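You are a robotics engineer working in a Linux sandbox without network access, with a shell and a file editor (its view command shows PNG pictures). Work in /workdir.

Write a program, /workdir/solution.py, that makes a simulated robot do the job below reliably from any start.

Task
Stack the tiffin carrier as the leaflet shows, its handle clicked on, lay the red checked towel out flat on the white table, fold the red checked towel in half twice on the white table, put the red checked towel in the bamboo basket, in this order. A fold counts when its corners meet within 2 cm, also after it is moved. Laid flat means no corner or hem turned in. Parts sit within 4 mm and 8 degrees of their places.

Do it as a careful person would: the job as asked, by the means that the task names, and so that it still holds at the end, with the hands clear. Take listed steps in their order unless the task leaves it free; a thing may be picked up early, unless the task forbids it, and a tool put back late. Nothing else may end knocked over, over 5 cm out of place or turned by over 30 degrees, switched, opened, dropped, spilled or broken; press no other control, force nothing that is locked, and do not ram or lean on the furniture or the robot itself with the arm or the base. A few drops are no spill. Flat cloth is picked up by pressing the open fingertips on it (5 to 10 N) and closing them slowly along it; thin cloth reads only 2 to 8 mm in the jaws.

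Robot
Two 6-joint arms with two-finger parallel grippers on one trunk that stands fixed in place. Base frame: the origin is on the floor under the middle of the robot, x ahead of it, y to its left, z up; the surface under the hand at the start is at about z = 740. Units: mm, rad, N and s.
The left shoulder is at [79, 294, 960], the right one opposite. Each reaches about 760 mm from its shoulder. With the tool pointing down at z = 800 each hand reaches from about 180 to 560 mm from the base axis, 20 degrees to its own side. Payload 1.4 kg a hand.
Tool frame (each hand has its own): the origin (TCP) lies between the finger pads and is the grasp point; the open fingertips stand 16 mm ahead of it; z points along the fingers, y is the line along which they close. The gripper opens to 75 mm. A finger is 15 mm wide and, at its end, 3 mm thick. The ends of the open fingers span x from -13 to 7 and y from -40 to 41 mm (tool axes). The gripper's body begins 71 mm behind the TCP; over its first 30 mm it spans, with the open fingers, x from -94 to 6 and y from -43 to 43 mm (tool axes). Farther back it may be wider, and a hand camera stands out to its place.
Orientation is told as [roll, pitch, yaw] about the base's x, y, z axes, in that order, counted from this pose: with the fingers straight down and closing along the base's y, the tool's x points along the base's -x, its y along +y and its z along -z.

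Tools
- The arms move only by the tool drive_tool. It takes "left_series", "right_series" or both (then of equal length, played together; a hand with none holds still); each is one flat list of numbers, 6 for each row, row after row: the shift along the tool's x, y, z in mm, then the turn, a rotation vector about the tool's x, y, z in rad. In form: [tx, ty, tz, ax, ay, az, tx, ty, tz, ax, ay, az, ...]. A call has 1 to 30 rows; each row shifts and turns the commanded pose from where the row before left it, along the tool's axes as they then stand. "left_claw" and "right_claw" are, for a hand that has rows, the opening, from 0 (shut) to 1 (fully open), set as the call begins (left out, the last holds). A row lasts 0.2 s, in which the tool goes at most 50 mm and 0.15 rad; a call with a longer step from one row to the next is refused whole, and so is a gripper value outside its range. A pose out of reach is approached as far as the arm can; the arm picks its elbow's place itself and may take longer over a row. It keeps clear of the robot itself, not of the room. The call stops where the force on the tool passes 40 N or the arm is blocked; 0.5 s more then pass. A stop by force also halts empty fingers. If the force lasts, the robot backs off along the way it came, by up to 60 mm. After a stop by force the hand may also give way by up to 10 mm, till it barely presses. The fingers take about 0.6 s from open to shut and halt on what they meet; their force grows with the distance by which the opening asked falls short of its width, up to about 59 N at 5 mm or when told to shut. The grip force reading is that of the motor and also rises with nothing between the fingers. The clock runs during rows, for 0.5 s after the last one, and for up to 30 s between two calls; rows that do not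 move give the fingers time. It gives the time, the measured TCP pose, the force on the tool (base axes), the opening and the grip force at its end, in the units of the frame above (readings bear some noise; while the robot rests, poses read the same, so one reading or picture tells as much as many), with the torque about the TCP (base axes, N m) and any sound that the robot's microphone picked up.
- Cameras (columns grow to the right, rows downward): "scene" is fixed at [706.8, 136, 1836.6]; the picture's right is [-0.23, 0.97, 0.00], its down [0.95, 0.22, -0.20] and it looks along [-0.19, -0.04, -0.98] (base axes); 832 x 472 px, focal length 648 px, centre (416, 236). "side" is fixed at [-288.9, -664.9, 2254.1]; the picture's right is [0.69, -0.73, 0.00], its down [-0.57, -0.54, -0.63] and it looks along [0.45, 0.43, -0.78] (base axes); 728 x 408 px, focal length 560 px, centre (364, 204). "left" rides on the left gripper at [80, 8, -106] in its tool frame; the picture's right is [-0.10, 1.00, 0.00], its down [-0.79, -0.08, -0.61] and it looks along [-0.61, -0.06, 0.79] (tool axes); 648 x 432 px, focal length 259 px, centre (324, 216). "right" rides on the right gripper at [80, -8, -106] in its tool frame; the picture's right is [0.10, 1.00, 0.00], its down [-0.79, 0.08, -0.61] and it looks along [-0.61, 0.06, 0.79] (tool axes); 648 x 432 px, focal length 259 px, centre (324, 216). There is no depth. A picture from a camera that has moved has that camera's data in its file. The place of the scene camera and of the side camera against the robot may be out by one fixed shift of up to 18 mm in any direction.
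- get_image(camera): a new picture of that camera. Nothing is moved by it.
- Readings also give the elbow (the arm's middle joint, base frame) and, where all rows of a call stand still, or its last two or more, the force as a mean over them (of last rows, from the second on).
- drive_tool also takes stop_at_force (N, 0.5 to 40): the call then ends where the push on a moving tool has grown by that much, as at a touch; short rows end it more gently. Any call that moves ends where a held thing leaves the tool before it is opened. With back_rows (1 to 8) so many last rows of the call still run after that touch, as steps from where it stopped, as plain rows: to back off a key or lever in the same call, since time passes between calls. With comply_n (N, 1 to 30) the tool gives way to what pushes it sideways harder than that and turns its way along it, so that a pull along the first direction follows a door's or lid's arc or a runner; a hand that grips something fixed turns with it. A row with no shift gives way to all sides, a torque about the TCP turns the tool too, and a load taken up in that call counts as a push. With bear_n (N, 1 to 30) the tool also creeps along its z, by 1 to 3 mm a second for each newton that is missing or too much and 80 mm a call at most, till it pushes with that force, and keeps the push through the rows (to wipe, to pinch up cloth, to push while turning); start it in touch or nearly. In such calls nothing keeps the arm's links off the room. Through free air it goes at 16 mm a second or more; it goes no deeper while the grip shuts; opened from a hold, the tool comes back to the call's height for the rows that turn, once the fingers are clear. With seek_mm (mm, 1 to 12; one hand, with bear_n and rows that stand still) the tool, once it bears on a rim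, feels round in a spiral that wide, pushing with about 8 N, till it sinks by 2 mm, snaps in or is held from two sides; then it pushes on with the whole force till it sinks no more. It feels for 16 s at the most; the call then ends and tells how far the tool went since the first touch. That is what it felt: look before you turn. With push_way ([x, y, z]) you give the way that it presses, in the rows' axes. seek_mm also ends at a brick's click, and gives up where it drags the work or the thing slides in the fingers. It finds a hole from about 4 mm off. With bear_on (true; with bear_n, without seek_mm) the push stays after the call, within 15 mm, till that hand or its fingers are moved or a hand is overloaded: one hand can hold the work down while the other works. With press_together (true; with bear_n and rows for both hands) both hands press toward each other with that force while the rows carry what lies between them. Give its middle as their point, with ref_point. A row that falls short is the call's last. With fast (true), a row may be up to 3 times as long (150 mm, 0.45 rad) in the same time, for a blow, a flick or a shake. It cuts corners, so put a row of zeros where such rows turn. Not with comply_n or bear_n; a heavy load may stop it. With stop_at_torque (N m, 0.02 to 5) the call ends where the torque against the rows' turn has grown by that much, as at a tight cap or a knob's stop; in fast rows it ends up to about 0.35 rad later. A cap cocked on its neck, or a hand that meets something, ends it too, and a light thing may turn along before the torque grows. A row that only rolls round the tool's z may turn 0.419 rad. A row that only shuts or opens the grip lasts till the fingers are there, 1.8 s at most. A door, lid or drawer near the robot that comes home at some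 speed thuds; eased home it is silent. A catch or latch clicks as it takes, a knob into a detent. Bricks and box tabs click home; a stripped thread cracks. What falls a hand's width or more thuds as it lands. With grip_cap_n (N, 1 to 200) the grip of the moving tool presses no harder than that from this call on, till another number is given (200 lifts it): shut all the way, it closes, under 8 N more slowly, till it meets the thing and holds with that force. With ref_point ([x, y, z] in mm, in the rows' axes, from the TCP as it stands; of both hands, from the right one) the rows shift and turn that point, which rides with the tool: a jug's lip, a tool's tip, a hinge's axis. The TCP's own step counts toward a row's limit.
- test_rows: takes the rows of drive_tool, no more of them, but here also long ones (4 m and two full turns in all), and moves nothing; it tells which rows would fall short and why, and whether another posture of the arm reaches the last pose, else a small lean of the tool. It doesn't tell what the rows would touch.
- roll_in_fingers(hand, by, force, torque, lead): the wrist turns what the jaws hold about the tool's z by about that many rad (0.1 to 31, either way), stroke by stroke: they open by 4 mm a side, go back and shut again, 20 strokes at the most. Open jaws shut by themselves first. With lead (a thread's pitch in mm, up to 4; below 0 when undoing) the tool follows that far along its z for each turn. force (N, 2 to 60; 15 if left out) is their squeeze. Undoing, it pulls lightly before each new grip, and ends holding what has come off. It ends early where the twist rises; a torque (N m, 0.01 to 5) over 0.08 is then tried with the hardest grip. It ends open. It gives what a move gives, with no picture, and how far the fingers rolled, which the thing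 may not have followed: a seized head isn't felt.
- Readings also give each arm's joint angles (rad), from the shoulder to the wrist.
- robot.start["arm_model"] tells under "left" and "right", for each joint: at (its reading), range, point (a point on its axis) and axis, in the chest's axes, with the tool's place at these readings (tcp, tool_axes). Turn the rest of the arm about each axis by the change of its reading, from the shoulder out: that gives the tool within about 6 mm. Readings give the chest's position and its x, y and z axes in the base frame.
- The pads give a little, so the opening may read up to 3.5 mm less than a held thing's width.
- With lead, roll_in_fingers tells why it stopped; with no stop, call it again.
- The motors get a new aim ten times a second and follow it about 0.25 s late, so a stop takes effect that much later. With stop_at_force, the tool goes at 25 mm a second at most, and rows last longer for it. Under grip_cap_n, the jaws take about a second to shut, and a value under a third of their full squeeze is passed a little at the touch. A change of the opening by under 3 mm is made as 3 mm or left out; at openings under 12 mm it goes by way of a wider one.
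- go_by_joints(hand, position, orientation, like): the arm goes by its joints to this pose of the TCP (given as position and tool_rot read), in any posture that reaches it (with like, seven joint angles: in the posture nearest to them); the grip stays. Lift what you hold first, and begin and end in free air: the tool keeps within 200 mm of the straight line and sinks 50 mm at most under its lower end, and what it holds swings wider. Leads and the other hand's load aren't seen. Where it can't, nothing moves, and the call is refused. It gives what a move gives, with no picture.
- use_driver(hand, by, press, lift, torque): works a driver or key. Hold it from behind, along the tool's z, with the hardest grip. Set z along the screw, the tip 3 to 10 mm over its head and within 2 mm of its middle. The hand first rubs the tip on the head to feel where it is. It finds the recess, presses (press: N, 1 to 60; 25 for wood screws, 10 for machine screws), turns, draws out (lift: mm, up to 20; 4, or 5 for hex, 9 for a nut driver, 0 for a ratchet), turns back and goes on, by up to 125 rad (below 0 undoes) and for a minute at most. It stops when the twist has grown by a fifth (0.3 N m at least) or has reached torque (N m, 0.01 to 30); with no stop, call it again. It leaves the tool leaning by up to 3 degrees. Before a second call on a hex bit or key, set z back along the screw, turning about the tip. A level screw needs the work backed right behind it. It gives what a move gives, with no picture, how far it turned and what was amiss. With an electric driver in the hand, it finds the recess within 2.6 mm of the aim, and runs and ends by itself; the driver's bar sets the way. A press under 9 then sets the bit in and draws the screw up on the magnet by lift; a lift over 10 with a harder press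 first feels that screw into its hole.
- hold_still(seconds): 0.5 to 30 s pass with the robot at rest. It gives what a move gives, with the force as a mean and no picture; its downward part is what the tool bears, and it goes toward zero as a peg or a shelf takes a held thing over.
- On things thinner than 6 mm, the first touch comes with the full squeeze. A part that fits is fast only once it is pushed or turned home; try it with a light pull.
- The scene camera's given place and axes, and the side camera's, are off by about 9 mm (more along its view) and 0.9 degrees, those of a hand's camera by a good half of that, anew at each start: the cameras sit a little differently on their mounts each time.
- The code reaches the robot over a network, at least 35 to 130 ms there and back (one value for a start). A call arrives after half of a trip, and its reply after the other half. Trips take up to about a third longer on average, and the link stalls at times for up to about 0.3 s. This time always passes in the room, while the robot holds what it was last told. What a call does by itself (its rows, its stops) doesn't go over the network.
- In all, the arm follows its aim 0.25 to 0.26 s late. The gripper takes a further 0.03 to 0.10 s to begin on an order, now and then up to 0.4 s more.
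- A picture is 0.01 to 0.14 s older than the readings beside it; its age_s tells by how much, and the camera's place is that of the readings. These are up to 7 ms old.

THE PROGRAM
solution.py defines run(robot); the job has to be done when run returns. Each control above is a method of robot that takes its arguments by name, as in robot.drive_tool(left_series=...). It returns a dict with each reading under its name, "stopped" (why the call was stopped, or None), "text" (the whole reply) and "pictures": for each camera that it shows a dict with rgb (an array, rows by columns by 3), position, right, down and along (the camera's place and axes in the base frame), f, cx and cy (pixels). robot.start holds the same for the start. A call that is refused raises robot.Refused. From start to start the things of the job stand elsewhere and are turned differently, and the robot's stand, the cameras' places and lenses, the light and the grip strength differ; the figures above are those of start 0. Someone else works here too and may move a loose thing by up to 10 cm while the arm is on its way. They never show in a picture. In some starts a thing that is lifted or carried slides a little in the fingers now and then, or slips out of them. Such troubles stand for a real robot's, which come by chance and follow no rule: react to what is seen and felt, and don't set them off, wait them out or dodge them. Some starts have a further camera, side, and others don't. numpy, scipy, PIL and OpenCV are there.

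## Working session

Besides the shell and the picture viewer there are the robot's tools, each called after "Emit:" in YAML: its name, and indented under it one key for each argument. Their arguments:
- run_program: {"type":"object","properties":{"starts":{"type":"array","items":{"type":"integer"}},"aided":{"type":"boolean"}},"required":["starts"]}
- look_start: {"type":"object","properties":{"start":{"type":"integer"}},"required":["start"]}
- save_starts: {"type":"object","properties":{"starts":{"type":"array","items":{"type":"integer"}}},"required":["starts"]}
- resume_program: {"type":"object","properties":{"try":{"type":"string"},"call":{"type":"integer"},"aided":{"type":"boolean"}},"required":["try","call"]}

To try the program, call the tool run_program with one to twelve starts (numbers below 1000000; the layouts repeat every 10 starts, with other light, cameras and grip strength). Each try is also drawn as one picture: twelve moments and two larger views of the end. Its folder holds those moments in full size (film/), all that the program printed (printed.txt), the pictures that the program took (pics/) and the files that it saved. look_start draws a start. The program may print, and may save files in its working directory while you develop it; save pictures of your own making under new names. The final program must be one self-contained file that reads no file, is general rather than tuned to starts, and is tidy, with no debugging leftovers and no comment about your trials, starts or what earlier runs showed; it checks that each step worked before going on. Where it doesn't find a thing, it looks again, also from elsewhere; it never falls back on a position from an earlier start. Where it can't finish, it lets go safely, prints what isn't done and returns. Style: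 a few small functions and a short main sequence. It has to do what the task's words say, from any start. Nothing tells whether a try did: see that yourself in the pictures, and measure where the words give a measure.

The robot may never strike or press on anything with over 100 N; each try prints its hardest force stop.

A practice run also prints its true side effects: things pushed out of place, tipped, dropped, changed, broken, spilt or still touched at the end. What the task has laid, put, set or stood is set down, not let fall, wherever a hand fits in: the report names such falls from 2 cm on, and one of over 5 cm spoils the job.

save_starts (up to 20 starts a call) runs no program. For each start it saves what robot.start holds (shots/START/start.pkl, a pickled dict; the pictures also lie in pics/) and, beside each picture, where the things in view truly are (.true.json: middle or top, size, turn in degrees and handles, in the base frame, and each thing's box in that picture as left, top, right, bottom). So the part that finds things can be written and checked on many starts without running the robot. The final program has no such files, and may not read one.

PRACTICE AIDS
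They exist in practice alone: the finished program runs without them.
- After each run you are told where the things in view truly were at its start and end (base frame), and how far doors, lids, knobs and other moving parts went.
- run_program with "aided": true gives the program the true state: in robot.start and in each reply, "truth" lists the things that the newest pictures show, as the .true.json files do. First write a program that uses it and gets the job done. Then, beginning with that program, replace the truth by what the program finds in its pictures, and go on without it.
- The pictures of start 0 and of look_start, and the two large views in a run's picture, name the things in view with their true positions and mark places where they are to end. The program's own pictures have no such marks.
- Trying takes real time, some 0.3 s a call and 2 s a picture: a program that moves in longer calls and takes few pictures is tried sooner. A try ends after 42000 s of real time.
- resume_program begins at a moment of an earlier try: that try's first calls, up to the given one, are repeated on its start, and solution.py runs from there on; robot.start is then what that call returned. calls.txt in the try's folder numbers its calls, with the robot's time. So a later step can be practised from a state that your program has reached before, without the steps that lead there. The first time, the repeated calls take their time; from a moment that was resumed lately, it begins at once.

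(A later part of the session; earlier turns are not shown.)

```bash
cd /workdir; cat src/60_tiffin.py
```

```text
# ---------------------------------------------------------------- what stands where

class Scene:
    """What is known of the things on the table."""

    def __init__(self, rig):
        self.rig = rig
        self.sightings, self.fingertips = [], []
        self.loose = [Tier(name, FRAME_FLOOR + level * TIER_PITCH) for level, name in enumerate(TIERS)]
        self.loose += [Lid("lid", FRAME_FLOOR + 3 * TIER_PITCH), Handle("handle", ROD_HEIGHT + 8.5)]
        self.mounted, self.frame, self.edge = [], None, None
        self.towel, self.holding = None, []         # the towel's box as last seen, and the arms that hold it
        self.holds = collections.deque(maxlen=2)    # where the crumpled towel was last taken
        self.touches = {arm: [] for arm in rig.arms}    # the heights at which each hand has met the cloth
        self.done = set()

    @property
    def stacked(self):
        return min(len(self.mounted), len(TIERS))

    def obstacles(self, without=None):
        points = [apply(part.pose, part.body) for part in self.loose + self.mounted if part is not without and part.pose is not None]
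        points.append(apply(self.frame, [(x, 0, z) for x in (-ROD_OFFSET, ROD_OFFSET) for z in np.linspace(0, ROD_HEIGHT, 13)]))
        return np.vstack(points)

    def around(self, arm):
        """The obstacles for an arm, with the other hand among them."""
        other = self.rig.other(arm)
        hand = [point for box in other.boxes for point in itertools.product(*np.linspace(*box, 3).T)]
        return np.vstack([self.obstacles(), apply(other.pose, hand + [TIP])])

    def spot(self, depth, aside):
        """A place in the free part of the table, from the near edge and from the middle of that part."""
        return apply(self.edge, [depth, np.clip(self.frame[1, 3] - 335, -140, -30) + aside, 0])[:2]

    def depth(self, place):
        return apply(inv(self.edge), np.r_[place, TABLE])[0]

    def rims(self, view):
        """The rims of the loose tiers in a view, as the calibration takes them."""
        view.tiers = find_tiers(view)
        return [((part.name, self.round), TABLE + RIM_HEIGHT, view.tiers[part.name]) for part in self.loose if part.name in view.tiers]

    @property
    def round(self):
        return len(self.fingertips)

    def free_places(self, part):
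        places = apply(self.edge, grid(np.arange(100, 221, 30), np.arange(-60, 141, 40), 0).reshape(-1, 3))[:, :2]
        room = norm(places[:, None] - self.obstacles(part)[:, :2], axis=-1).min(1)
        order = (norm(places - [420, 80], axis=1) - 2 * np.minimum(room, 170)).argsort()
        return places[order][room[order] > 80][:3]


# Postures to look from: x, y, lean, spin and roll.
LOOKOUTS = {"right": ((400, -190, 0, 0, 0), (400, -110, 0, 1.0, -0.3), (430, -90, 0, -1.2, 0.3),
                      (300, -130, 0, 0.5, 0.3), (480, -120, 0.35, 0.2, 0)),
            "left": ((360, 300, 0, 0, 0), (420, 330, 0, -1.2, 0.3), (400, 120, 0, -0.6, 0), (500, 130, 0.4, 0, 0),
                     (410, 160, 0, 1.7, -0.35), (300, 130, 0, 0.4, -0.3), (420, 140, 0, 0.4, 0.2))}


def look_around(arm):
    views = []
    for x, y, lean, spin, roll in LOOKOUTS[arm.name]:
        arm.run(arm.sweep(arm.pose, arm.easy((x, y, TABLE + 225 + 35 * arm.side), spin, roll, lean)), claw=75)
        views.append(arm.look())
    return views


def locate_frame(scene, views):
    """Where the frame stands now. Once a tier is in it, it is known by that tier."""
    if not scene.mounted and scene.frame is not None and scene.loose[0].pose is not None and in_frame(scene, scene.loose[0].pose):
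        return frame_near(views, 0, scene.loose[0].pose, np.pi / 2)[0]
    frame, score = find_frame(views, scene.stacked, scene.loose, scene.edge)
    unmoved = scene.mounted and in_frame(scene, frame) and frame_near(views, scene.stacked, scene.frame, 0.02, 0)[1] > 0.8 * score
    return scene.frame if unmoved else frame


def survey(scene):
    """Look over the table from several postures, calibrate both arms by it and find the carrier's parts."""
    left, right = scene.rig.arms
    park(scene, left)
    rise(right, 180)
    from_right = look_around(right)
    park(scene, right)
    from_left = look_around(left)
    scene.fingertips += [(views[-1].bare(), fingertip_pixels(views)) for views in (from_right, from_left)]
    views = from_right + from_left
    for _ in range(2):
        sightings = [(view, scene.rims(view)) for view in views]
        calibrate(scene.rig.arms, scene.sightings + sightings, scene.fingertips[:2])
    scene.sightings += [(view.bare(), rims) for view, rims in sightings]
    for part in scene.loose:
        part.pose = part.find(views)
    scene.edge = find_table_edge(views)
    scene.frame = locate_frame(scene, from_left)
    for part in scene.mounted:
        part.pose = raised(scene.frame, part.seat)
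    if scene.mounted and scene.loose and scene.loose[0].pose is not None:
        scene.loose.insert(0, scene.mounted.pop())      # the top part is to be checked again
    note('survey', scene.frame, *[part.pose for part in scene.loose])


def park(scene, arm):
    rise(arm, 240)
    path = arm.sweep(arm.pose, arm.easy((280, 400 * arm.side, TABLE + 260)))
    if scene.frame is None or is_free(arm, path, scene.obstacles()):
        arm.run(path)
    else:
        travel(arm, path[-1], scene.obstacles())


# ---------------------------------------------------------------- taking and setting down parts

Plan = collections.namedtuple("Plan", "arm start grip goal")


def plan_move(scene, arm, part, grips, goals, approach):
    """The best way to take a part and bring it to one of the goals, or None.

    `approach` gives the tool's poses from its arrival near a goal to the goal itself.
    """
    def comfort(poses):
        leeway = min(map(arm.leeway, poses))
        gap = min(arm.clearance(pose, obstacles) for pose in poses) if leeway > 0.04 else 0
        return min(leeway, 0.25) + min(gap, 18) / 60 + min(arm.leeway(poses[-1]), 0.6) / 10 if gap > 7 else -np.inf

    obstacles, options = scene.obstacles(part), []
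    for grip in grips:
        starts = [(comfort(from_above(start, grip.pose)), start) for start in part.stances()]
        ends = [(comfort(approach(goal, grip.pose)), goal) for goal in goals]
        starts, ends = (sorted(found, key=lambda item: -item[0])[:2] for found in (starts, ends))
        options += [(min(a, b) + max(a, b) / 10 - grip.cost, start, grip, goal)
                    for (a, start), (b, goal) in itertools.product(starts, ends) if min(a, b) > 0]
    for _, start, grip, goal in sorted(options, key=lambda option: -option[0])[:8]:
        if in_frame(scene, start) or route(arm, from_above(start, grip.pose)[0], approach(goal, grip.pose)[0],
                                           obstacles, apply(inv(grip.pose), part.body)):
            return Plan(arm, start, grip, goal)
    return None


def from_above(pose, hold):
    return [raised(pose, 60) @ hold, pose @ hold]


def in_frame(scene, pose):
    return norm((pose - scene.frame)[:2, 3]) < 25


def check_hold(arm):
    """Look how the part sits in the hand. Gives the view, with the part blanked out."""
    part, view = arm.held, arm.look()
    pose = part.in_hand(view, view.tool @ inv(arm.hold)) if arm.opening > 0.8 else None
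    if pose is None:
        raise Trouble(f"the {part.name} is not in the hand as it should be")
    arm.hold = inv(pose) @ view.tool
    note('held', arm.hold)
    view.blank(apply(pose, part.body))
    return view


def take(scene, part, plan):
    arm, start, grip, _ = plan
    note('take', part.name, arm.name, grip.pose, start, plan.goal)
    travel(arm, raised(start, 60) @ grip.pose, scene.obstacles(), claw=grip.width + 20, within=3)
    view = arm.look()
    seen = part.confirm([view], start, 0 if isinstance(part, Handle) else 4)
    note('seen', seen)
    if seen is None or norm((seen - start)[:3, 3]) > 14:
        raise Trouble(f"the {part.name} is not where it was")
    scene.sightings.append((view.bare(), scene.rims(view)))
    part.pose = start = seen
    arm.move(raised(start, 22) @ grip.pose, pace=15, within=2.5)
    arm.move(start @ grip.pose, pace=10, within=1.5)
    arm.grip(0)
    arm.held, arm.hold = part, grip.pose @ step_pose(step_between(start @ grip.pose, arm.pose) * [1, 0, 1, 0, 1, 0])
    if not max(0.8, grip.width - 5) < arm.opening < grip.width + 4:
        raise Trouble(f"the fingers did not close on the {part.name} properly")
    arm.move(raised(start, 60) @ grip.pose, pace=15, within=4)
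    check_hold(arm)


def release(arm, way_out=30 * UP):
    arm.grip(min(arm.opening + 10, 75))
    arm.held = None
    arm.move(shift(way_out) @ arm.pose, pace=12, within=3)


def set_down(arm, pose, way_out=30 * UP):
    arm.move(raised(pose, 8) @ arm.hold, pace=15, within=2)
    arm.move(raised(pose, -6) @ arm.hold, pace=4)
    release(arm, way_out)


def find_again(scene, arm, part, pose):
    """Look at a part that has just been set down."""
    rise(arm, 110)
    views = []
    for spin in np.array([0.9, 0, -0.9]) * np.sign(arm.angles[5]):
        arm.run(arm.sweep(arm.pose, arm.easy(np.r_[pose[:2, 3], TABLE + 130], spin, least=0.1)))
        views.append(arm.look())
    part.pose = part.find(views)
    note('found again', part.pose)
    if part.pose is None:
        raise Trouble(f"the {part.name} is not where it was set down")


def bring_closer(scene, part):
    """Move a part, with either hand, to where the left hand can take it in comfort."""
    left = scene.rig.left
    centred = shift(-part.pose[:2, 3], -TABLE) @ part.pose
    yaw = bearing(-part.pose[:2, 2] if part.pose[2, 2] < 0.7 else part.pose[:2, 0])
    goals = [standing(place, bearing(place - left.base[:2]) - yaw + extra) @ centred @ inv(part.pose) @ stance
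             for place in scene.free_places(part) for extra in (-1, 0, 1) for stance in part.stances()]
    for arm in scene.rig.arms:
        plan = plan_move(scene, arm, part, part.grips(), goals, from_above)
        if plan:
            if arm is not left:
                park(scene, left)
            take(scene, part, plan)
            travel(arm, raised(plan.goal, 60) @ arm.hold, scene.obstacles(part))
            set_down(arm, plan.goal)
            find_again(scene, arm, part, plan.goal)
            if arm is not left:
                park(scene, arm)
            return
    raise Trouble(f"the {part.name} is out of reach")


def stand_up(scene, handle):
    """Tip the lying handle onto its sockets; it rocks the last few degrees by itself."""
    arm = scene.rig.left
    tipped = shift(0, -7, 0) @ turn("x", 0.05) @ shift(0, 7, SOCKET_REACH)
    goals = [standing(place, yaw) @ tipped for place in scene.free_places(handle) for yaw in np.arange(24) * np.pi / 12]
    plan = plan_move(scene, arm, handle, handle.socket_grips(), goals, from_above)
    if not plan:
        return bring_closer(scene, handle)
    take(scene, handle, plan)
    travel(arm, raised(plan.goal, 60) @ arm.hold, scene.obstacles(handle))
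    check_hold(arm)
    set_down(arm, plan.goal, 28 * plan.goal[:3, 1] + 10 * UP)
    return find_again(scene, arm, handle, plan.goal)


# ---------------------------------------------------------------- building up the carrier

# Offsets to try when a part's first guide catches on its rod: along the line of the rods, across it, and turned.
NUDGES = ((0, 0, 0), (-2.5, 0, 0), (-1.5, 2, 0.02), (-1.5, -2, -0.02), (2, 0, 0), (0, 3, 0), (0, -3, 0), (-2, 3, 0.05), (-2, -3, -0.05))


def over_frame(arm, seat, hold, part):
    """The tool's poses beside the frame, where the camera sees it, above the rods, and on the way down."""
    over = raised(seat, ROD_HEIGHT + 16 - part.seat - part.body[:, 2].min()) @ hold
    aside = (seat - over)[:2, 3] if isinstance(part, Tier) else over[:2, 1] * np.sign(over[0, 1] - over[1, 1])
    beside = shift(115 * unit(aside), 0) @ over
    return [arm.eased(beside), arm.eased(over), raised(over, -10 - 30 * isinstance(part, Tier)), raised(seat, 25) @ hold, seat @ hold]


def check_frame(scene, view):
    """Make sure that the frame has not been moved."""
    if scene.mounted:
        top = scene.mounted[-1]
        seen = top.confirm([view], top.pose)
        note('frame', top.pose, seen)
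        there = seen is not None and norm((seen - top.pose)[:3, 3]) < (12 if isinstance(view.arm.held, Lid) else 6)
    else:
        _, score = best_pose(lambda poses: frame_score([view], poses, 0), scene.frame, (4, 4, 0, 0, 0, 0), count=7)
        _, best = find_frame([view], 0, scene.loose, scene.edge)
        note('frame', score, best)
        there = score > max(0.7 * best, 0.16)
    if not there:
        raise Trouble("the frame is not where it was")


def lift_off_rods(arm):
    rise(arm, ROD_HEIGHT + 10 + arm.hold[2, 3] - arm.held.body[:, 2].min())


def thread(arm, part, seat):
    """Lower a part until both of its guides are on the rods. Gives the seat as it proved to be."""
    entry, caught, hold = ROD_HEIGHT - part.guides[0, 2] - part.seat, 0, arm.hold
    for x, y, yaw in NUDGES:
        aim = seat @ shift(x * caught, y, 0) @ turn("z", yaw * caught)
        check_hold(arm)
        arm.move(arm.eased(raised(aim, entry + 6) @ arm.hold), pace=20, within=0.7)
        arm.move(raised(aim, entry - 18) @ arm.hold, pace=4)
        check_hold(arm)
        depths = TABLE + ROD_HEIGHT - apply(arm.pose @ inv(arm.hold), part.guides)[:, 2]
        note('depths', depths)
        if depths.min() > 5:
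            return aim
        caught = caught or np.sign(depths[1] - depths[0])
        arm.move(raised(arm.pose, 24), pace=8)
        if norm(step_between(hold, arm.hold)[3:]) > 0.3:
            break
    raise Trouble(f"the {part.name} does not go onto the rods")


def lower_onto_seat(arm, part, seat):
    for x, y in ((0, 0), (0, 0), (2, 0), (-2, 0), (0, 2), (0, -2)):
        aim = seat @ shift(x, y, 0)
        arm.move(raised(aim, 14) @ arm.hold, pace=10, within=2)
        arm.move(raised(aim, 5) @ arm.hold, pace=4, within=1)
        arm.move(raised(aim, -6) @ arm.hold, pace=4)
        if isinstance(part, Tier):
            check_hold(arm)
        heights = (apply(inv(seat) @ arm.pose @ inv(arm.hold), part.body) - part.body)[:, 2]
        note('seat', inv(seat) @ arm.pose @ inv(arm.hold))
        if heights.mean() < 2.2 and heights.max() < 5:
            return


def click_on(arm, seat):
    for force in (6, 14, 22, 30):
        arm.press(force)
        if "snap" in arm.rig.heard or (arm.pose @ inv(arm.hold) - seat)[2, 3] < -5:
            break
    arm.press(1)
    if "snap" not in arm.rig.heard:
        raise Trouble("the handle has not clicked on")


def plan_mount(scene, part):
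    arm = scene.rig.left
    seats = [raised(scene.frame, part.seat) @ turn("z", yaw) for yaw in part.yaws]
    return plan_move(scene, arm, part, part.grips(), seats, lambda seat, hold: over_frame(arm, seat, hold, part))


def put_on(scene, part):
    arm = scene.rig.left
    for _ in range(3):
        if isinstance(part, Handle) and not part.upright:
            stand_up(scene, part)
    plan = plan_mount(scene, part)
    if not plan:
        bring_closer(scene, part)
        plan = plan_mount(scene, part)
    if not plan:
        raise Trouble(f"there is no way to put the {part.name} on")
    take(scene, part, plan)
    seat = plan.goal
    if in_frame(scene, plan.start):
        lift_off_rods(arm)
    else:
        travel(arm, over_frame(arm, seat, arm.hold, part)[0], scene.obstacles(part))
        check_frame(scene, check_hold(arm))
        arm.move(over_frame(arm, seat, arm.hold, part)[1], pace=25, within=3)
    if not isinstance(part, Lid):
        seat = thread(arm, part, seat)
    if isinstance(part, Handle):
        click_on(arm, seat)
    else:
        lower_onto_seat(arm, part, seat)
    release(arm)
    part.pose = seat


def is_seated(scene, part):
    """Look at the carrier from three sides: is the part in its place, and where is the frame now?"""
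    arm, views = scene.rig.left, []
    seat = raised(scene.frame, part.seat)
    away = bearing(seat[:3, 3] - arm.base)
    across = np.clip(wrapped(bearing(seat[:2, 1]) - away, np.pi), -0.9, 0.9)
    rise(arm, 240)
    for spin in across + np.array([0.9, 0, -0.9]) * np.sign(arm.angles[5] - across):
        point = apply(standing(seat[:2, 3], away + spin), [-15, 0, 250])
        arm.run(arm.sweep(arm.pose, arm.easy(point, spin)), claw=75)
        views.append(arm.look())
    part.pose = part.fit(views, seat, seat, np.array([6, 6, 6, 0.1, 0.1, 0.1]))
    if part.pose is None:
        raise Trouble(f"the {part.name} is not in sight")
    count = scene.stacked + isinstance(part, Tier)
    if isinstance(part, Tier):
        scene.frame, _ = frame_near(views, count, standing(part.pose[:2, 3], bearing(seat[:2, 0])), 0.35)
    else:
        scene.frame, _ = frame_near(views, count, scene.frame, 0.14, 6)
    error = inv(raised(scene.frame, part.seat)) @ part.pose
    note('inspect', scene.frame, error)
    if isinstance(part, Handle):
        return "snap" in scene.rig.heard and norm(error[:3, 3]) < 7
    return norm(error[:2, 3]) < 3.5 and abs(apply(error, part.body) - part.body)[:, 2].max() < 3.5


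def stack_carrier(scene):
    """Put the parts on in their order, each one again if it does not sit well."""
    while scene.loose:
        part = scene.loose[0]
        for _ in range(4):
            if (part.pose is None or in_frame(scene, part.pose)) and is_seated(scene, part):
                break
            put_on(scene, part)
        else:
            raise Trouble(f"the {part.name} does not sit in its place")
        scene.mounted.append(scene.loose.pop(0))
```

```bash
cd /workdir; cat src/30_view.py src/50_parts.py
```

```text
# ---------------------------------------------------------------- pictures

class View:
    """A picture from a hand's camera, placed by the arm's present calibration."""

    def __init__(self, arm, picture, opening, play):
        self.arm, self.opening, self.tiers = arm, opening, {}
        self.focal, self.middle = picture["f"], np.array([picture["cx"], picture["cy"]]) - 0.5
        read = shift(picture["position"])
        read[:3, :3] = np.c_[picture["right"], picture["down"], picture["along"]]
        self.angles = arm.joints(read @ inv(arm.mount)) + play
        self.torques = arm.weight_torques(self.angles + arm.faults[:6])
        self.place(arm.faults)
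        self.rgb = np.asarray(picture["rgb"], np.float32)
        self.clear = self.beside_gripper()
        self.rgb = self.rgb / self.table_colour()
        self.shade = np.log(self.rgb[..., :2].mean(2) + 0.06)
        soft = cv2.GaussianBlur(self.shade, (0, 0), 0.7)
        self.slope = np.dstack([cv2.Sobel(soft, -1, 1, 0), cv2.Sobel(soft, -1, 0, 1)]) / 8 * self.clear[..., None]

    def place(self, faults):
        self.tool = self.arm.true_pose(self.angles, self.torques, faults)
        self.camera = self.tool @ self.arm.mount @ step_pose(faults[10:16])
        self.eye = self.camera[:3, 3]

    def bare(self):
        """A light copy, without the picture."""
        view = copy.copy(self)
        view.rgb = view.clear = view.shade = view.slope = None
        return view

    def pixels(self, points):
        local = (points - self.eye) @ self.camera[:3, :3]
        return self.middle + self.focal * local[..., :2] / np.maximum(local[..., 2:], 1.0)

    def rays(self, pixels):
        slopes = (np.asarray(pixels, float) - self.middle) / self.focal
        return slopes @ self.camera[:3, :2].T + self.camera[:3, 2]

    def on_level(self, pixels, z):
        rays = self.rays(pixels)
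        return self.eye + rays * (z - self.eye[2]) / np.minimum(rays[..., 2:], -1e-3)

    def sample(self, layer, points):
        """A layer of the picture at points in space; 0 where they are out of view."""
        where = np.clip(self.pixels(points), -9, 9999).astype(np.float32)
        count = where.size // 2
        values = cv2.remap(layer, np.resize(where, (count // 256 + 1, 256, 2)), None, cv2.INTER_LINEAR)
        return values.reshape(-1, *layer.shape[2:])[:count].reshape(where.shape[:-1] + layer.shape[2:])

    def sees(self, points):
        return self.sample(self.clear, points) > 0.99

    def beside_gripper(self):
        """1 where the gripper does not cover the picture."""
        finger = np.array([[7, 0, 16], [7, 2, 16], [-13, 0, 2], [-13, 3, 2], [8, 16, -38],
                           [10, 0, -62], [10, 23, -62], [-60, 0, -72], [-60, 23, -72]])
        finger = finger + [0, self.opening / 2, 0]
        rack = list(itertools.product((8, -90), (-23, 23), (-59, -150)))
        rail = list(itertools.product((0, -90), (-48, 48), (-66, -150)))
        covered = np.zeros(self.rgb.shape[:2], np.uint8)
        for part in (finger, finger * [1, -1, 1], rack, rail):
            cv2.fillConvexPoly(covered, cv2.convexHull(self.pixels(apply(self.tool, part)).astype(np.int32)), 1)
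        return 1 - cv2.dilate(covered, disk(9)).astype(np.float32)

    def blank(self, points):
        """Disregard the part of the picture that a held thing with these outer points covers."""
        cv2.fillConvexPoly(self.clear, cv2.convexHull(self.pixels(points).astype(np.int32)), 0)
        self.slope *= self.clear[..., None]

    def table_colour(self):
        points = grid(np.arange(340, 720, 6), np.arange(-600, 700, 6), TABLE)
        colours = self.sample(self.rgb, points)[self.sees(points)]
        if len(colours) < 200:
            colours = self.rgb[self.clear > 0][::20]
        colours = colours[colours.sum(1) >= np.percentile(colours.sum(1), 30)] + 1
        tints = np.log(colours[:, [0, 2]] / colours[:, [1]])
        tint = np.median(tints, 0)
        for width in (0.1, 0.05, 0.03):
            weights = np.exp(-((tints - tint) ** 2).sum(1) / (2 * width ** 2)) + 1e-9
            tint = weights @ tints / weights.sum()
        return (weights @ colours / weights.sum()).astype(np.float32)

    def blobs(self, weights):
        """The outlines, where the gripper does not hide them, of the patches whose weighted colour exceeds 1."""
        mask = (cv2.GaussianBlur(self.rgb @ np.float32(weights), (0, 0), 0.7) > 1) & (self.clear > 0)
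        free = cv2.erode(self.clear, disk(5), borderValue=0) > 0
        contours = cv2.findContours(mask.astype(np.uint8), cv2.RETR_EXTERNAL, cv2.CHAIN_APPROX_NONE)[0]
        outlines = [c[:, 0][free[c[:, 0, 1], c[:, 0, 0]]] for c in contours if len(c) > 30]
        return [outline.astype(float) for outline in outlines if len(outline) > 30]

    def edge_strength(self, points, tangents):
        """From 0 to 1, how clearly an edge runs along each tangent."""
        along = unit(self.pixels(points + tangents) - self.pixels(points))
        slope = self.sample(self.slope, points)
        across = abs(slope[..., 0] * along[..., 1] - slope[..., 1] * along[..., 0])
        excess = np.maximum(across - 1.5 * abs((slope * along).sum(-1)), 0)
        return excess / (excess + 0.04)


def fingertip_pixels(views):
    """Where the open fingertips stand in the picture: the peaks of what is dark in every view."""
    view = views[0]
    shade = np.percentile([v.rgb.mean(2) for v in views], 70, axis=0)
    found = []
    for side in (-1, 1):
        tip = np.array([5.2, side * (view.opening / 2 + 2), 16])
        column, row = view.pixels(apply(view.tool, tip)).astype(int) - 30
        patch = shade[row:row + 90, column:column + 61]
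        dark = patch < (np.percentile(patch, 8) + np.median(patch[:30])) / 2
        _, labels, stats, _ = cv2.connectedComponentsWithStats(dark.astype(np.uint8))
        rows, columns = np.nonzero(labels == 1 + stats[1:, cv2.CC_STAT_AREA].argmax())
        if rows.min() > 0:
            found.append((tip, np.array([column + columns[rows < rows.min() + 3].mean(), row + rows.min() - 0.5])))
    return found


# ---------------------------------------------------------------- tier rims, and calibration by them

RIM_RADIUS, RIM_BEAD, RIM_HEIGHT = 53.0, 1.15, 49.5
TIERS = ("rice tier", "rendang tier", "green bean tier")


def rim_edge(view, rim, radii, count):
    """For each spoke and radius, how much a dark blue bead seems to end there."""
    spokes = circle(count)[:, None]
    inner, outer = (rim[..., None, None, :3, 3] + ((radii + d)[:, None] * spokes) @ rim[..., None, :3, :3].swapaxes(-1, -2)
                    for d in (-2.0, 2.0))
    colour = view.sample(view.rgb, inner)
    blue = (colour[..., 2] - colour[..., :2].max(-1)) / (colour.mean(-1) + 0.1)
    rise = view.sample(view.shade, outer) - view.sample(view.shade, inner)
    return np.clip(rise / 0.5, 0, 1) * np.clip(0.4 + 6 * blue, 0, 1) * view.sees(inner) * view.sees(outer)


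def trace_rim(view, rim, slack=6.0):
    """Pixels on the outer edge of a rim that lies near the given pose."""
    radii, spokes = np.arange(40, 70, 0.25), circle(90)
    edge = cv2.GaussianBlur(rim_edge(view, rim, radii, 90).astype(np.float32), (9, 1), 0)
    x, y = spokes[:, :2].T
    waves = np.c_[np.ones(90), x, y, x * x - y * y, 2 * x * y]
    fit = np.full(90, RIM_RADIUS + RIM_BEAD)
    for width in (slack, 3.0, 2.0):
        best = (edge * np.exp(-0.5 * ((radii - fit[:, None]) / width) ** 2)).argmax(1)
        good = edge[np.arange(90), best] > 0.25
        if good.sum() < 20:
            return np.zeros((0, 2))
        fit = waves @ least_squares(lambda w: np.r_[(waves @ w - radii[best])[good], w[3:] / 2],
                                    [fit.mean(), 0, 0, 0, 0], loss="cauchy").x
    light = np.exp(view.sample(view.shade, apply(rim, spokes[:, None] * radii[:, None])))
    slope = np.maximum(np.gradient(light, axis=1), 0) ** 2 * (abs(radii - fit[:, None]) < 2.5) + 1e-12
    exact = slope @ radii / slope.sum(1)
    good &= abs(radii[best] - fit) < 1.5
    return view.pixels(apply(rim, spokes * exact[:, None]))[good]


def rim_misfit(view, pixels, centre, normal=UP):
    """By how many pixels the sight lines miss grazing the bead of a rim."""
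    rays = unit(view.rays(pixels))
    distance = (centre - view.eye) @ normal / (rays @ normal)
    spokes = unit(view.eye + distance[:, None] * rays - centre)
    outward = unit(np.cross(rays, np.cross(normal, spokes)))
    return (((view.eye - centre - RIM_RADIUS * spokes) * outward).sum(1) - RIM_BEAD) * view.focal / distance


def rim_centre(view, pixels, z):
    """The centre of the level rim through these pixels."""
    points = view.on_level(pixels, z)
    centre = np.r_[np.linalg.lstsq(np.c_[2 * points[:, :2], np.ones(len(points))], (points[:, :2] ** 2).sum(1), rcond=None)[0][:2], z]
    misfit = rim_misfit(view, pixels, centre)
    change = np.array([rim_misfit(view, pixels, centre + d) - misfit for d in np.eye(3)[:2]]).T
    return centre - np.r_[np.linalg.lstsq(change, misfit, rcond=None)[0], 0]


def filling(view, centre):
    """Which tier has its rim here, by the colour of the food; None if it is no tier."""
    points = centre + (circle(24)[:, None] * np.arange(6, 34, 3)[:, None]).reshape(-1, 3) - 10 * UP
    colours = view.sample(view.rgb, points)[view.sees(points)]
    if len(colours) < 60:
        return None
    red, green, blue = np.median(colours, 0)
    if red > 1.25 * green and red < 0.85:
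        return "rendang tier"
    if green > 1.6 * blue and green > 1.05 * red:
        return "green bean tier"
    if green > 0.55 and max(red, green, blue) < 1.12 * min(red, green, blue):
        return "rice tier"
    return None


def find_tiers(view):
    """The tiers that stand on the table in this view, each with the pixels of its rim."""
    points = grid(np.arange(200, 760, 2.0), np.arange(-320, 560, 2.0), TABLE + RIM_HEIGHT)
    colour, shade = view.sample(view.rgb, points), view.sample(view.shade, points)
    seen = cv2.erode(view.sees(points).astype(np.uint8), disk(5))
    blue = (colour[..., 2] - colour[..., :2].max(-1)) / (colour.mean(-1) + 0.1)
    bead = np.clip((cv2.dilate(shade, disk(5)) - shade) / 0.5, 0, 1) * np.clip(8 * blue, 0, 1) * seen
    bead = cv2.dilate(bead.astype(np.float32), disk(3))
    reach = 2 * np.hypot(*np.mgrid[-30:31, -30:31])
    rings = [(abs(reach - radius) < 1).astype(np.float32) for radius in range(47, 58, 2)]
    votes = np.max([cv2.filter2D(bead, -1, ring / ring.sum()) for ring in rings], 0)
    found = {}
    for _ in range(5):
        _, best, _, (column, row) = cv2.minMaxLoc(votes)
        cv2.circle(votes, (column, row), 35, 0, -1)
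        name = filling(view, points[row, column])
        if best > 0.25 and name and name not in found:
            pixels = trace_rim(view, shift(points[row, column]))
            if len(pixels) >= 40:
                found[name] = pixels
    return found


def calibrate(arms, sightings, fingertips):
    """Fit the arms' faults so that each rim has its true size and one place in all pictures.

    A sighting is a view with, for each rim in it, a name, its height and its pixels.
    """
    def misfits(values):
        faults = dict(zip(arms, FAULTS + FAULT_SPREAD * values.reshape(len(arms), -1)))
        result, centres = [values], {}
        for view, rims in sightings:
            view.place(faults.get(view.arm, view.arm.faults))
            for name, height, pixels in rims:
                centre = rim_centre(view, pixels, height)
                result.append(softened(rim_misfit(view, pixels, centre)[:, None], 0.6) * 0.7)
                centres.setdefault(name, []).append(centre[:2])
        for places in centres.values():
            gaps = np.array([a - b for a, b in itertools.combinations(places, 2)]).reshape(-1, 2)
            result.append(softened(gaps, tolerance) * 2 / np.sqrt(len(places)))
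        for view, tips in fingertips:
            view.place(faults.get(view.arm, view.arm.faults))
            result += [softened(np.array([view.pixels(apply(view.tool, tip)) - pixel]), 3.0) for tip, pixel in tips]
        return np.concatenate(result)

    values = np.concatenate([(arm.faults - FAULTS) / FAULT_SPREAD for arm in arms])
    for tolerance in (2.0,) if values.any() else (20.0, 2.0):
        values = least_squares(misfits, values, ftol=1e-3, max_nfev=12).x
    for arm, scaled in zip(arms, values.reshape(len(arms), -1)):
        arm.faults = FAULTS + FAULT_SPREAD * scaled
    misfits(values)


def softened(vectors, scale):
    """Residuals shortened so that outliers count for little."""
    size = norm(vectors, axis=1, keepdims=True) / scale + 1e-6
    return (vectors * np.sqrt(np.log1p(size ** 2)) / size).ravel()


# ---------------------------------------------------------------- finding the frame and the table's edge

ROD_OFFSET, ROD_HEIGHT, ROD_RADIUS = 64.0, 182.0, 3.0
FRAME_FLOOR, TIER_PITCH, LUG_HEIGHT, SOCKET_REACH = 4.0, 46.0, 42.0, 22.5


def strokes(*lines, spacing=2.0):
    """Points and tangents along straight lines."""
    points = [np.linspace(a, b, 2 + int(norm(np.subtract(b, a)) / spacing))[1:-1] for a, b in lines]
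    tangents = [np.tile(unit(np.subtract(b, a)), (len(p), 1)) for (a, b), p in zip(lines, points)]
    return np.stack([np.vstack(points), np.vstack(tangents)])


def hoop(radius, height, count=48):
    return np.stack([circle(count) * radius + height * UP, np.cross(UP, circle(count))])


def both_ends(outline):
    return np.hstack([outline, outline * [-1, -1, 1]])


LUGS = both_ends(strokes(*[((x, y, LUG_HEIGHT), (73, y, LUG_HEIGHT)) for x, y in ((53, -11), (58, -4.5), (58, 4.5), (53, 11))]))
TABS = both_ends(strokes(((54, -14, 3), (73, -14, 3)), ((54, 14, 3), (73, 14, 3)), ((73, -14, 3), (73, 14, 3)), spacing=4))


def outline_score(view, poses, outline):
    """How well an outline lies on the picture's edges, for one pose or a stack of them."""
    points, tangents = (part @ poses[..., :3, :3].swapaxes(-1, -2) for part in outline)
    return view.edge_strength(points + poses[..., None, :3, 3], tangents).mean(-1)


def tube_score(view, poses, axis, radius):
    """The same for the two flanks of round bars along the given strokes."""
    points, tangents = (part @ poses[..., :3, :3].swapaxes(-1, -2) for part in axis)
    points = points + poses[..., None, :3, 3]
    flank = radius * unit(np.cross(tangents, points - view.eye))
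    one, other = view.edge_strength(points + flank, tangents), view.edge_strength(points - flank, tangents)
    return ((one + other) / 4 + np.sqrt(one * other) / 2).mean(-1)


def best_pose(score, pose, spans, rounds=4, count=5):
    """Search ever finer grids of steps round a pose; spans are half widths for the six parts of a step."""
    for _ in range(rounds):
        steps = np.array(list(itertools.product(*[np.linspace(-s, s, count) if s else [0] for s in spans])))
        poses = pose @ np.array([step_pose(step) for step in steps[norm(steps, axis=1).argsort()]])
        scores = score(poses)
        pose, spans = poses[scores.argmax()], np.multiply(spans, 2.2 / count)
    return pose, scores.max()


def stack_top(count):
    """The height of the top rim over the frame's foot, with so many tiers in it."""
    return FRAME_FLOOR + (count - 1) * TIER_PITCH + RIM_HEIGHT


def frame_score(views, poses, count):
    """How well the rods, and the base or the top tier's lugs, fit the views."""
    rods = both_ends(strokes(((ROD_OFFSET, 0, 10 + count * TIER_PITCH), (ROD_OFFSET, 0, ROD_HEIGHT)), spacing=6 - count))
    lugs = LUGS + [[(stack_top(count) - RIM_HEIGHT) * UP], [0 * UP]]
    base = lugs if count else np.hstack([hoop(54, 4), hoop(50.5, 5), TABS])
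    scores = np.mean([(tube_score(view, poses, rods, ROD_RADIUS), outline_score(view, poses, base)) for view in views], 0)
    return np.sqrt(scores[0] * scores[1])


def frame_near(views, count, guess, span, reach=3.0):
    """The frame's pose, its x through the rods, close to a guess but turned by up to `span`; and how well it fits."""
    def score(poses):
        return frame_score(views, poses, count) * np.exp(-((poses - guess)[..., :2, 3] ** 2).sum(-1) / (20 + 2.5 * reach ** 2))

    offsets = np.arange(-reach, reach + 1, 1.5)
    poses = guess @ np.array([standing((x, y), yaw, 0) for x in offsets for y in offsets for yaw in np.arange(-span, span, 0.02)])
    return best_pose(score, poses[score(poses).argmax()], (2, 2, 0, 0, 0, 0.03))


def find_frame(views, count, others, edge):
    """Search the table for the frame with so many tiers in it, away from the other parts."""
    places = grid(np.arange(edge[0, 3] + 20, 620, 2.5), np.arange(0, 560, 2.5), TABLE)
    ring = hoop(54, stack_top(count), 24) if count else hoop(52.5, 4, 24)
    votes = sum(view.edge_strength(places[:, :, None] + ring[0], ring[1]).mean(-1) for view in views)
    for part in others:
        if part.pose is not None and part.pose[2, 3] < TABLE + 3:
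            votes *= norm(places - part.pose[:3, 3], axis=-1) > 90
    found = []
    for _ in range(12):
        _, vote, _, (column, row) = cv2.minMaxLoc(votes)
        cv2.circle(votes, (column, row), 6, 0, -1)
        pose, score = frame_near(views, count, standing(places[row, column]), np.pi / 2, 0)
        found.append((pose, score * vote ** count))
    pose, _ = frame_near(views, count, max(found, key=lambda item: item[1])[0], 0.12, 7.5)
    return frame_near(views, count, pose, 0.04)


def find_table_edge(views):
    """A pose on the table's near edge, its x pointing onto the table."""
    edge = strokes(((0, -450, 0), (0, 450, 0)), spacing=10)
    poses = np.array([standing((x, 0), yaw) for x in np.arange(150, 420, 2.0) for yaw in np.arange(-0.08, 0.081, 0.008)])
    return poses[sum(outline_score(view, poses, edge) for view in views).argmax()]


# ---------------------------------------------------------------- the carrier's loose parts

Grip = collections.namedtuple("Grip", "pose width cost")       # the tool's pose in the part's axes


class Part:
    """A loose part of the carrier. Its pose is None while it is not known.

    `seat` is its height over the frame's foot when it is mounted, `guides` are the points that go onto the rods,
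    `yaws` are the turns under which it looks the same, and `body` are points on its outside.
    """

    yaws = (0, np.pi)

    def __init__(self, name, seat):
        self.name, self.seat, self.pose = name, seat, None

    def fit(self, views, guess, pivot, spreads, first=None):
        """The pose that its outline shows, about `spreads` from the guess in the pivot's axes; None if it is not there."""
        def moved(step):
            return pivot @ step_pose(step * spreads) @ inv(pivot) @ guess

        def misfits(step):
            errors = [softened(self.misfit(view, pixels, moved(step))[:, None], slack / 4) for view, pixels in traces]
            return np.concatenate([step] + [7 * error / np.sqrt(len(error)) for error in errors])

        step, pose = np.zeros(6), guess if first is None else first
        for slack in (6.0, 3.0):
            traces = [(view, self.trace(view, pose, slack)) for view in views]
            traces = [(view, pixels) for view, pixels in traces if len(pixels) >= 30]
            if not traces:
                return None
            step = least_squares(misfits, step, ftol=1e-4, max_nfev=30).x
            pose = moved(step)
        errors = np.concatenate([self.misfit(view, pixels, pose) for view, pixels in traces])
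        return pose if np.percentile(abs(errors), 60) < max(2.5, 500 / norm(views[0].eye - pose[:3, 3])) else None

    def confirm(self, views, pose, height_doubt=0.0):
        """Its exact pose, if it stands near the given one."""
        return self.fit(views, pose, shift(pose[:3, 3]), np.array([10, 10, height_doubt, 0, 0, 0.2]))

    def stances(self):
        return [self.pose @ turn("z", yaw) for yaw in self.yaws]

    def rests(self, place, yaw):
        """The poses in which it can rest on the table at a place."""
        return [standing(place, yaw)]


class Tier(Part):
    """A bowl with two forked lugs along its x. It is held by its wall."""

    weight = 3.5
    slide = np.array([8, 0.7, 8, 0.02, 0.3, 0.06])      # how it may shift and turn between the fingers
    guides = np.array([[ROD_OFFSET, 0, LUG_HEIGHT - 2], [-ROD_OFFSET, 0, LUG_HEIGHT - 2]])
    body = np.vstack([circle(16) * 52, circle(6) * 25, circle(16) * 56 + 52 * UP, guides * [1.12, 1, 1]])

    def trace(self, view, pose, slack):
        return trace_rim(view, pose @ shift(0, 0, RIM_HEIGHT), slack)

    def misfit(self, view, pixels, pose):
        return rim_misfit(view, pixels, apply(pose, RIM_HEIGHT * UP), pose[:3, 2])

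    @staticmethod
    def turned_to_lugs(views, pose, span, trust=0.0):
        if pose is None:
            return None
        yaws = np.arange(-span, span, 0.004)
        poses = np.array([pose @ turn("z", yaw) for yaw in yaws])
        scores = gaussian_filter1d(sum(outline_score(view, poses, LUGS) for view in views), 2)
        return poses[(scores * (1 + trust * np.exp(-(yaws / 0.06) ** 2))).argmax()]

    def find(self, views):
        rims = [(view, view.tiers or find_tiers(view)) for view in views]
        seen = [(view, rim_centre(view, tiers[self.name], TABLE + RIM_HEIGHT)) for view, tiers in rims if self.name in tiers]
        if not seen:
            return None
        views, centres = zip(*largest_group(seen, 4))
        return self.turned_to_lugs(views, standing(np.median(centres, 0)), np.pi / 2)

    def in_hand(self, view, guess):
        rim, radii = inv(view.tool) @ guess @ shift(0, 0, RIM_HEIGHT), np.array([RIM_RADIUS + RIM_BEAD])
        starts = [view.tool @ turn("y", pitch) for pitch in (0, -0.3, 0.3)]
        tool, _ = max((best_pose(lambda tools: rim_edge(view, tools @ rim, radii, 36).mean((-1, -2)), start, (6, 0, 8, 0, 0.16, 0.08), 3)
                       for start in starts), key=lambda found: found[1])
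        pose = self.fit([view], guess, view.tool, self.slide, tool @ inv(view.tool) @ guess)
        return self.turned_to_lugs([view], pose, 0.35, trust=0.5)

    def grips(self):
        return [Grip(turn("z", side * slant) @ shift(11 * lean - 9, 51.8 * side, RIM_HEIGHT - 13) @ turn("y", -lean) @ DOWN @ shift(-TIP),
                     3, 0.2 * abs(lean - 0.15) + 0.1 * slant)
                for side in (1, -1) for slant in (0.17, 0.26, 0.45, 0.7, 0.95, 1.15) for lean in (0, 0.08, 0.15, 0.22, 0.3, 0.45, 0.6)]


def largest_group(found, spread):
    """Of (item, place) pairs, those that most others agree with."""
    places = np.array([place for _, place in found])
    near = norm(places[:, None] - places, axis=-1) < spread
    return list(itertools.compress(found, near[near.sum(1).argmax()]))


class ColouredPart(Part):
    """A part that is found by a convex patch of colour, which the points `patch` span."""

    def misfit(self, view, pixels, pose):
        hull = view.pixels(apply(pose, self.patch))
        hull = hull[cv2.convexHull(hull.astype(np.float32), returnPoints=False).ravel()]
        normals = unit(np.roll(hull, -1, 0) - hull) @ [[0, -1], [1, 0]]
        return (pixels @ normals.T - (hull * normals).sum(1)).max(1) + 0.45

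    def trace(self, view, pose, slack):
        pixels = np.vstack(view.blobs(self.colour) + [np.zeros((0, 2))])
        return pixels[abs(self.misfit(view, pixels, pose)) < slack ** 2 * 90 / norm(view.eye - pose[:3, 3])]

    def in_hand(self, view, guess):
        return guess if len(self.trace(view, guess, 6.0)) >= 30 else None

    def candidates(self, view):
        """Poses on the table at which a patch of this colour has the right shape."""
        for pixels in view.blobs(self.colour):
            places = view.on_level(pixels, TABLE + 12)[:, :2]
            centre, size, angle = cv2.minAreaRect(places.astype(np.float32))
            if 65 < max(size) < 125 and 230 < centre[0] < 760 and abs(centre[1] - 100) < 400:
                for guess in self.rests(centre, np.radians(angle + 90 * (size[0] > size[1])))[:2]:
                    pose = self.confirm([view], guess)
                    if pose is not None and np.percentile(abs(self.misfit(view, pixels, pose)), 80) < 2.5:
                        yield pose
                        break

    def find(self, views):
        seen = [((view, pose), pose[:2, 3]) for view in views for pose in self.candidates(view)]
        if not seen:
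            return None
        views, poses = zip(*[item for item, _ in largest_group(seen, 20)])
        return self.confirm(views, poses[-1])


class Lid(ColouredPart):
    """A green disc that is held by its knob."""

    weight = 0.8
    yaws = np.arange(24) * np.pi / 12
    colour = (-7, 14, -7)
    patch = circle(60) * 53.1 + 7.8 * UP
    body = np.vstack([circle(16) * 54, circle(6) * 25, 27 * UP])

    def in_hand(self, view, guess):
        pose = self.fit([view], guess, view.tool, np.array([1.5, 0.5, 1.5, 0.02, 0.1, 0.01]))
        return super().in_hand(view, guess) if pose is None else pose

    def grips(self):
        return [Grip(shift(0, 0, 22) @ turn("y", -lean) @ DOWN @ shift(-1, 0, 3 * lean - 10), 16, 0.25 * abs(lean - 0.2))
                for lean in np.arange(0.1, 0.91, 0.1)]


class Handle(ColouredPart):
    """A wooden bar along x, with a socket at each end that opens along -z."""

    weight = 0.6
    colour = (20, 0, -24)
    patch = np.array(list(itertools.product((-1, 1), repeat=3)))[:, None] * [[40.4, 8.2, 4.8], [40.4, 6.2, 6.8]]
    patch = patch.reshape(-1, 3)
    guides = np.array([[ROD_OFFSET, 0, -SOCKET_REACH], [-ROD_OFFSET, 0, -SOCKET_REACH]])
    body = np.vstack([patch[::2], guides, guides * [1.12, 1, 0], [[0, 0, 7]]])
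    sockets = both_ends(strokes(((ROD_OFFSET, 0, -6), (ROD_OFFSET, 0, -SOCKET_REACH))))
    on_side = turn("x", -np.pi / 2) @ turn("z", np.pi / 2)     # axes of a lying handle: x along the sockets, z up

    @property
    def upright(self):
        return self.pose[2, 2] > 0.7

    def rests(self, place, yaw):
        lying = [standing(place, yaw + half, TABLE + 9) @ inv(self.on_side) for half in self.yaws]
        return [lying[0], standing(place, yaw + np.pi / 2, TABLE + SOCKET_REACH), lying[1]]

    def stances(self):
        return super().stances() if self.upright else [self.pose]

    def find(self, views):
        """It may lie on either side or stand on its sockets."""
        bar = super().find(views)
        if bar is None:
            return None
        views = sorted((view for view in views if view.sees(apply(bar, self.patch)).mean() > 0.4),
                       key=lambda view: norm(view.eye - bar[:3, 3]))[:6]
        guesses = self.rests(bar[:2, 3], bearing(bar[:2, 0]) + np.pi / 2)
        poses = [pose for pose in (self.confirm(views, guess) for guess in guesses) if pose is not None]
        note('handle stances', *[self.score(views, pose) for pose in poses])
        return max(poses, key=lambda pose: self.score(views, pose), default=None)

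    def score(self, views, pose):
        """How well both the sockets and the wood fit the views."""
        _, sockets = best_pose(lambda poses: sum(tube_score(view, poses, self.sockets, 7.2) for view in views), pose, (1.5, 0, 0, 0, 0, 0), 1)
        errors = np.concatenate([self.misfit(view, self.trace(view, pose, 6.0), pose) for view in views])
        return sockets / (0.5 + abs(errors).mean())

    def grips(self):
        """From above, across the wood."""
        axes, width = (np.eye(4), 18) if self.upright else (self.on_side @ shift(0, 0, 5) @ turn("z", np.pi / 2), 14)
        return [Grip(axes @ turn("z", yaw) @ turn("y", -lean) @ DOWN @ shift(2, 0, -6), width, 0.4 * lean)
                for yaw in self.yaws[:2 - self.upright] for lean in (0, 0.1, 0.2, 0.35, 0.5, 0.65)]

    def socket_grips(self):
        """On a socket of the lying handle, at a slant that allows it to be tipped upright."""
        return [Grip(self.on_side @ shift(17.5, end, -4.5) @ turn("y", -0.83) @ DOWN @ shift(-TIP), 15, 0) for end in (ROD_OFFSET, -ROD_OFFSET)]
```

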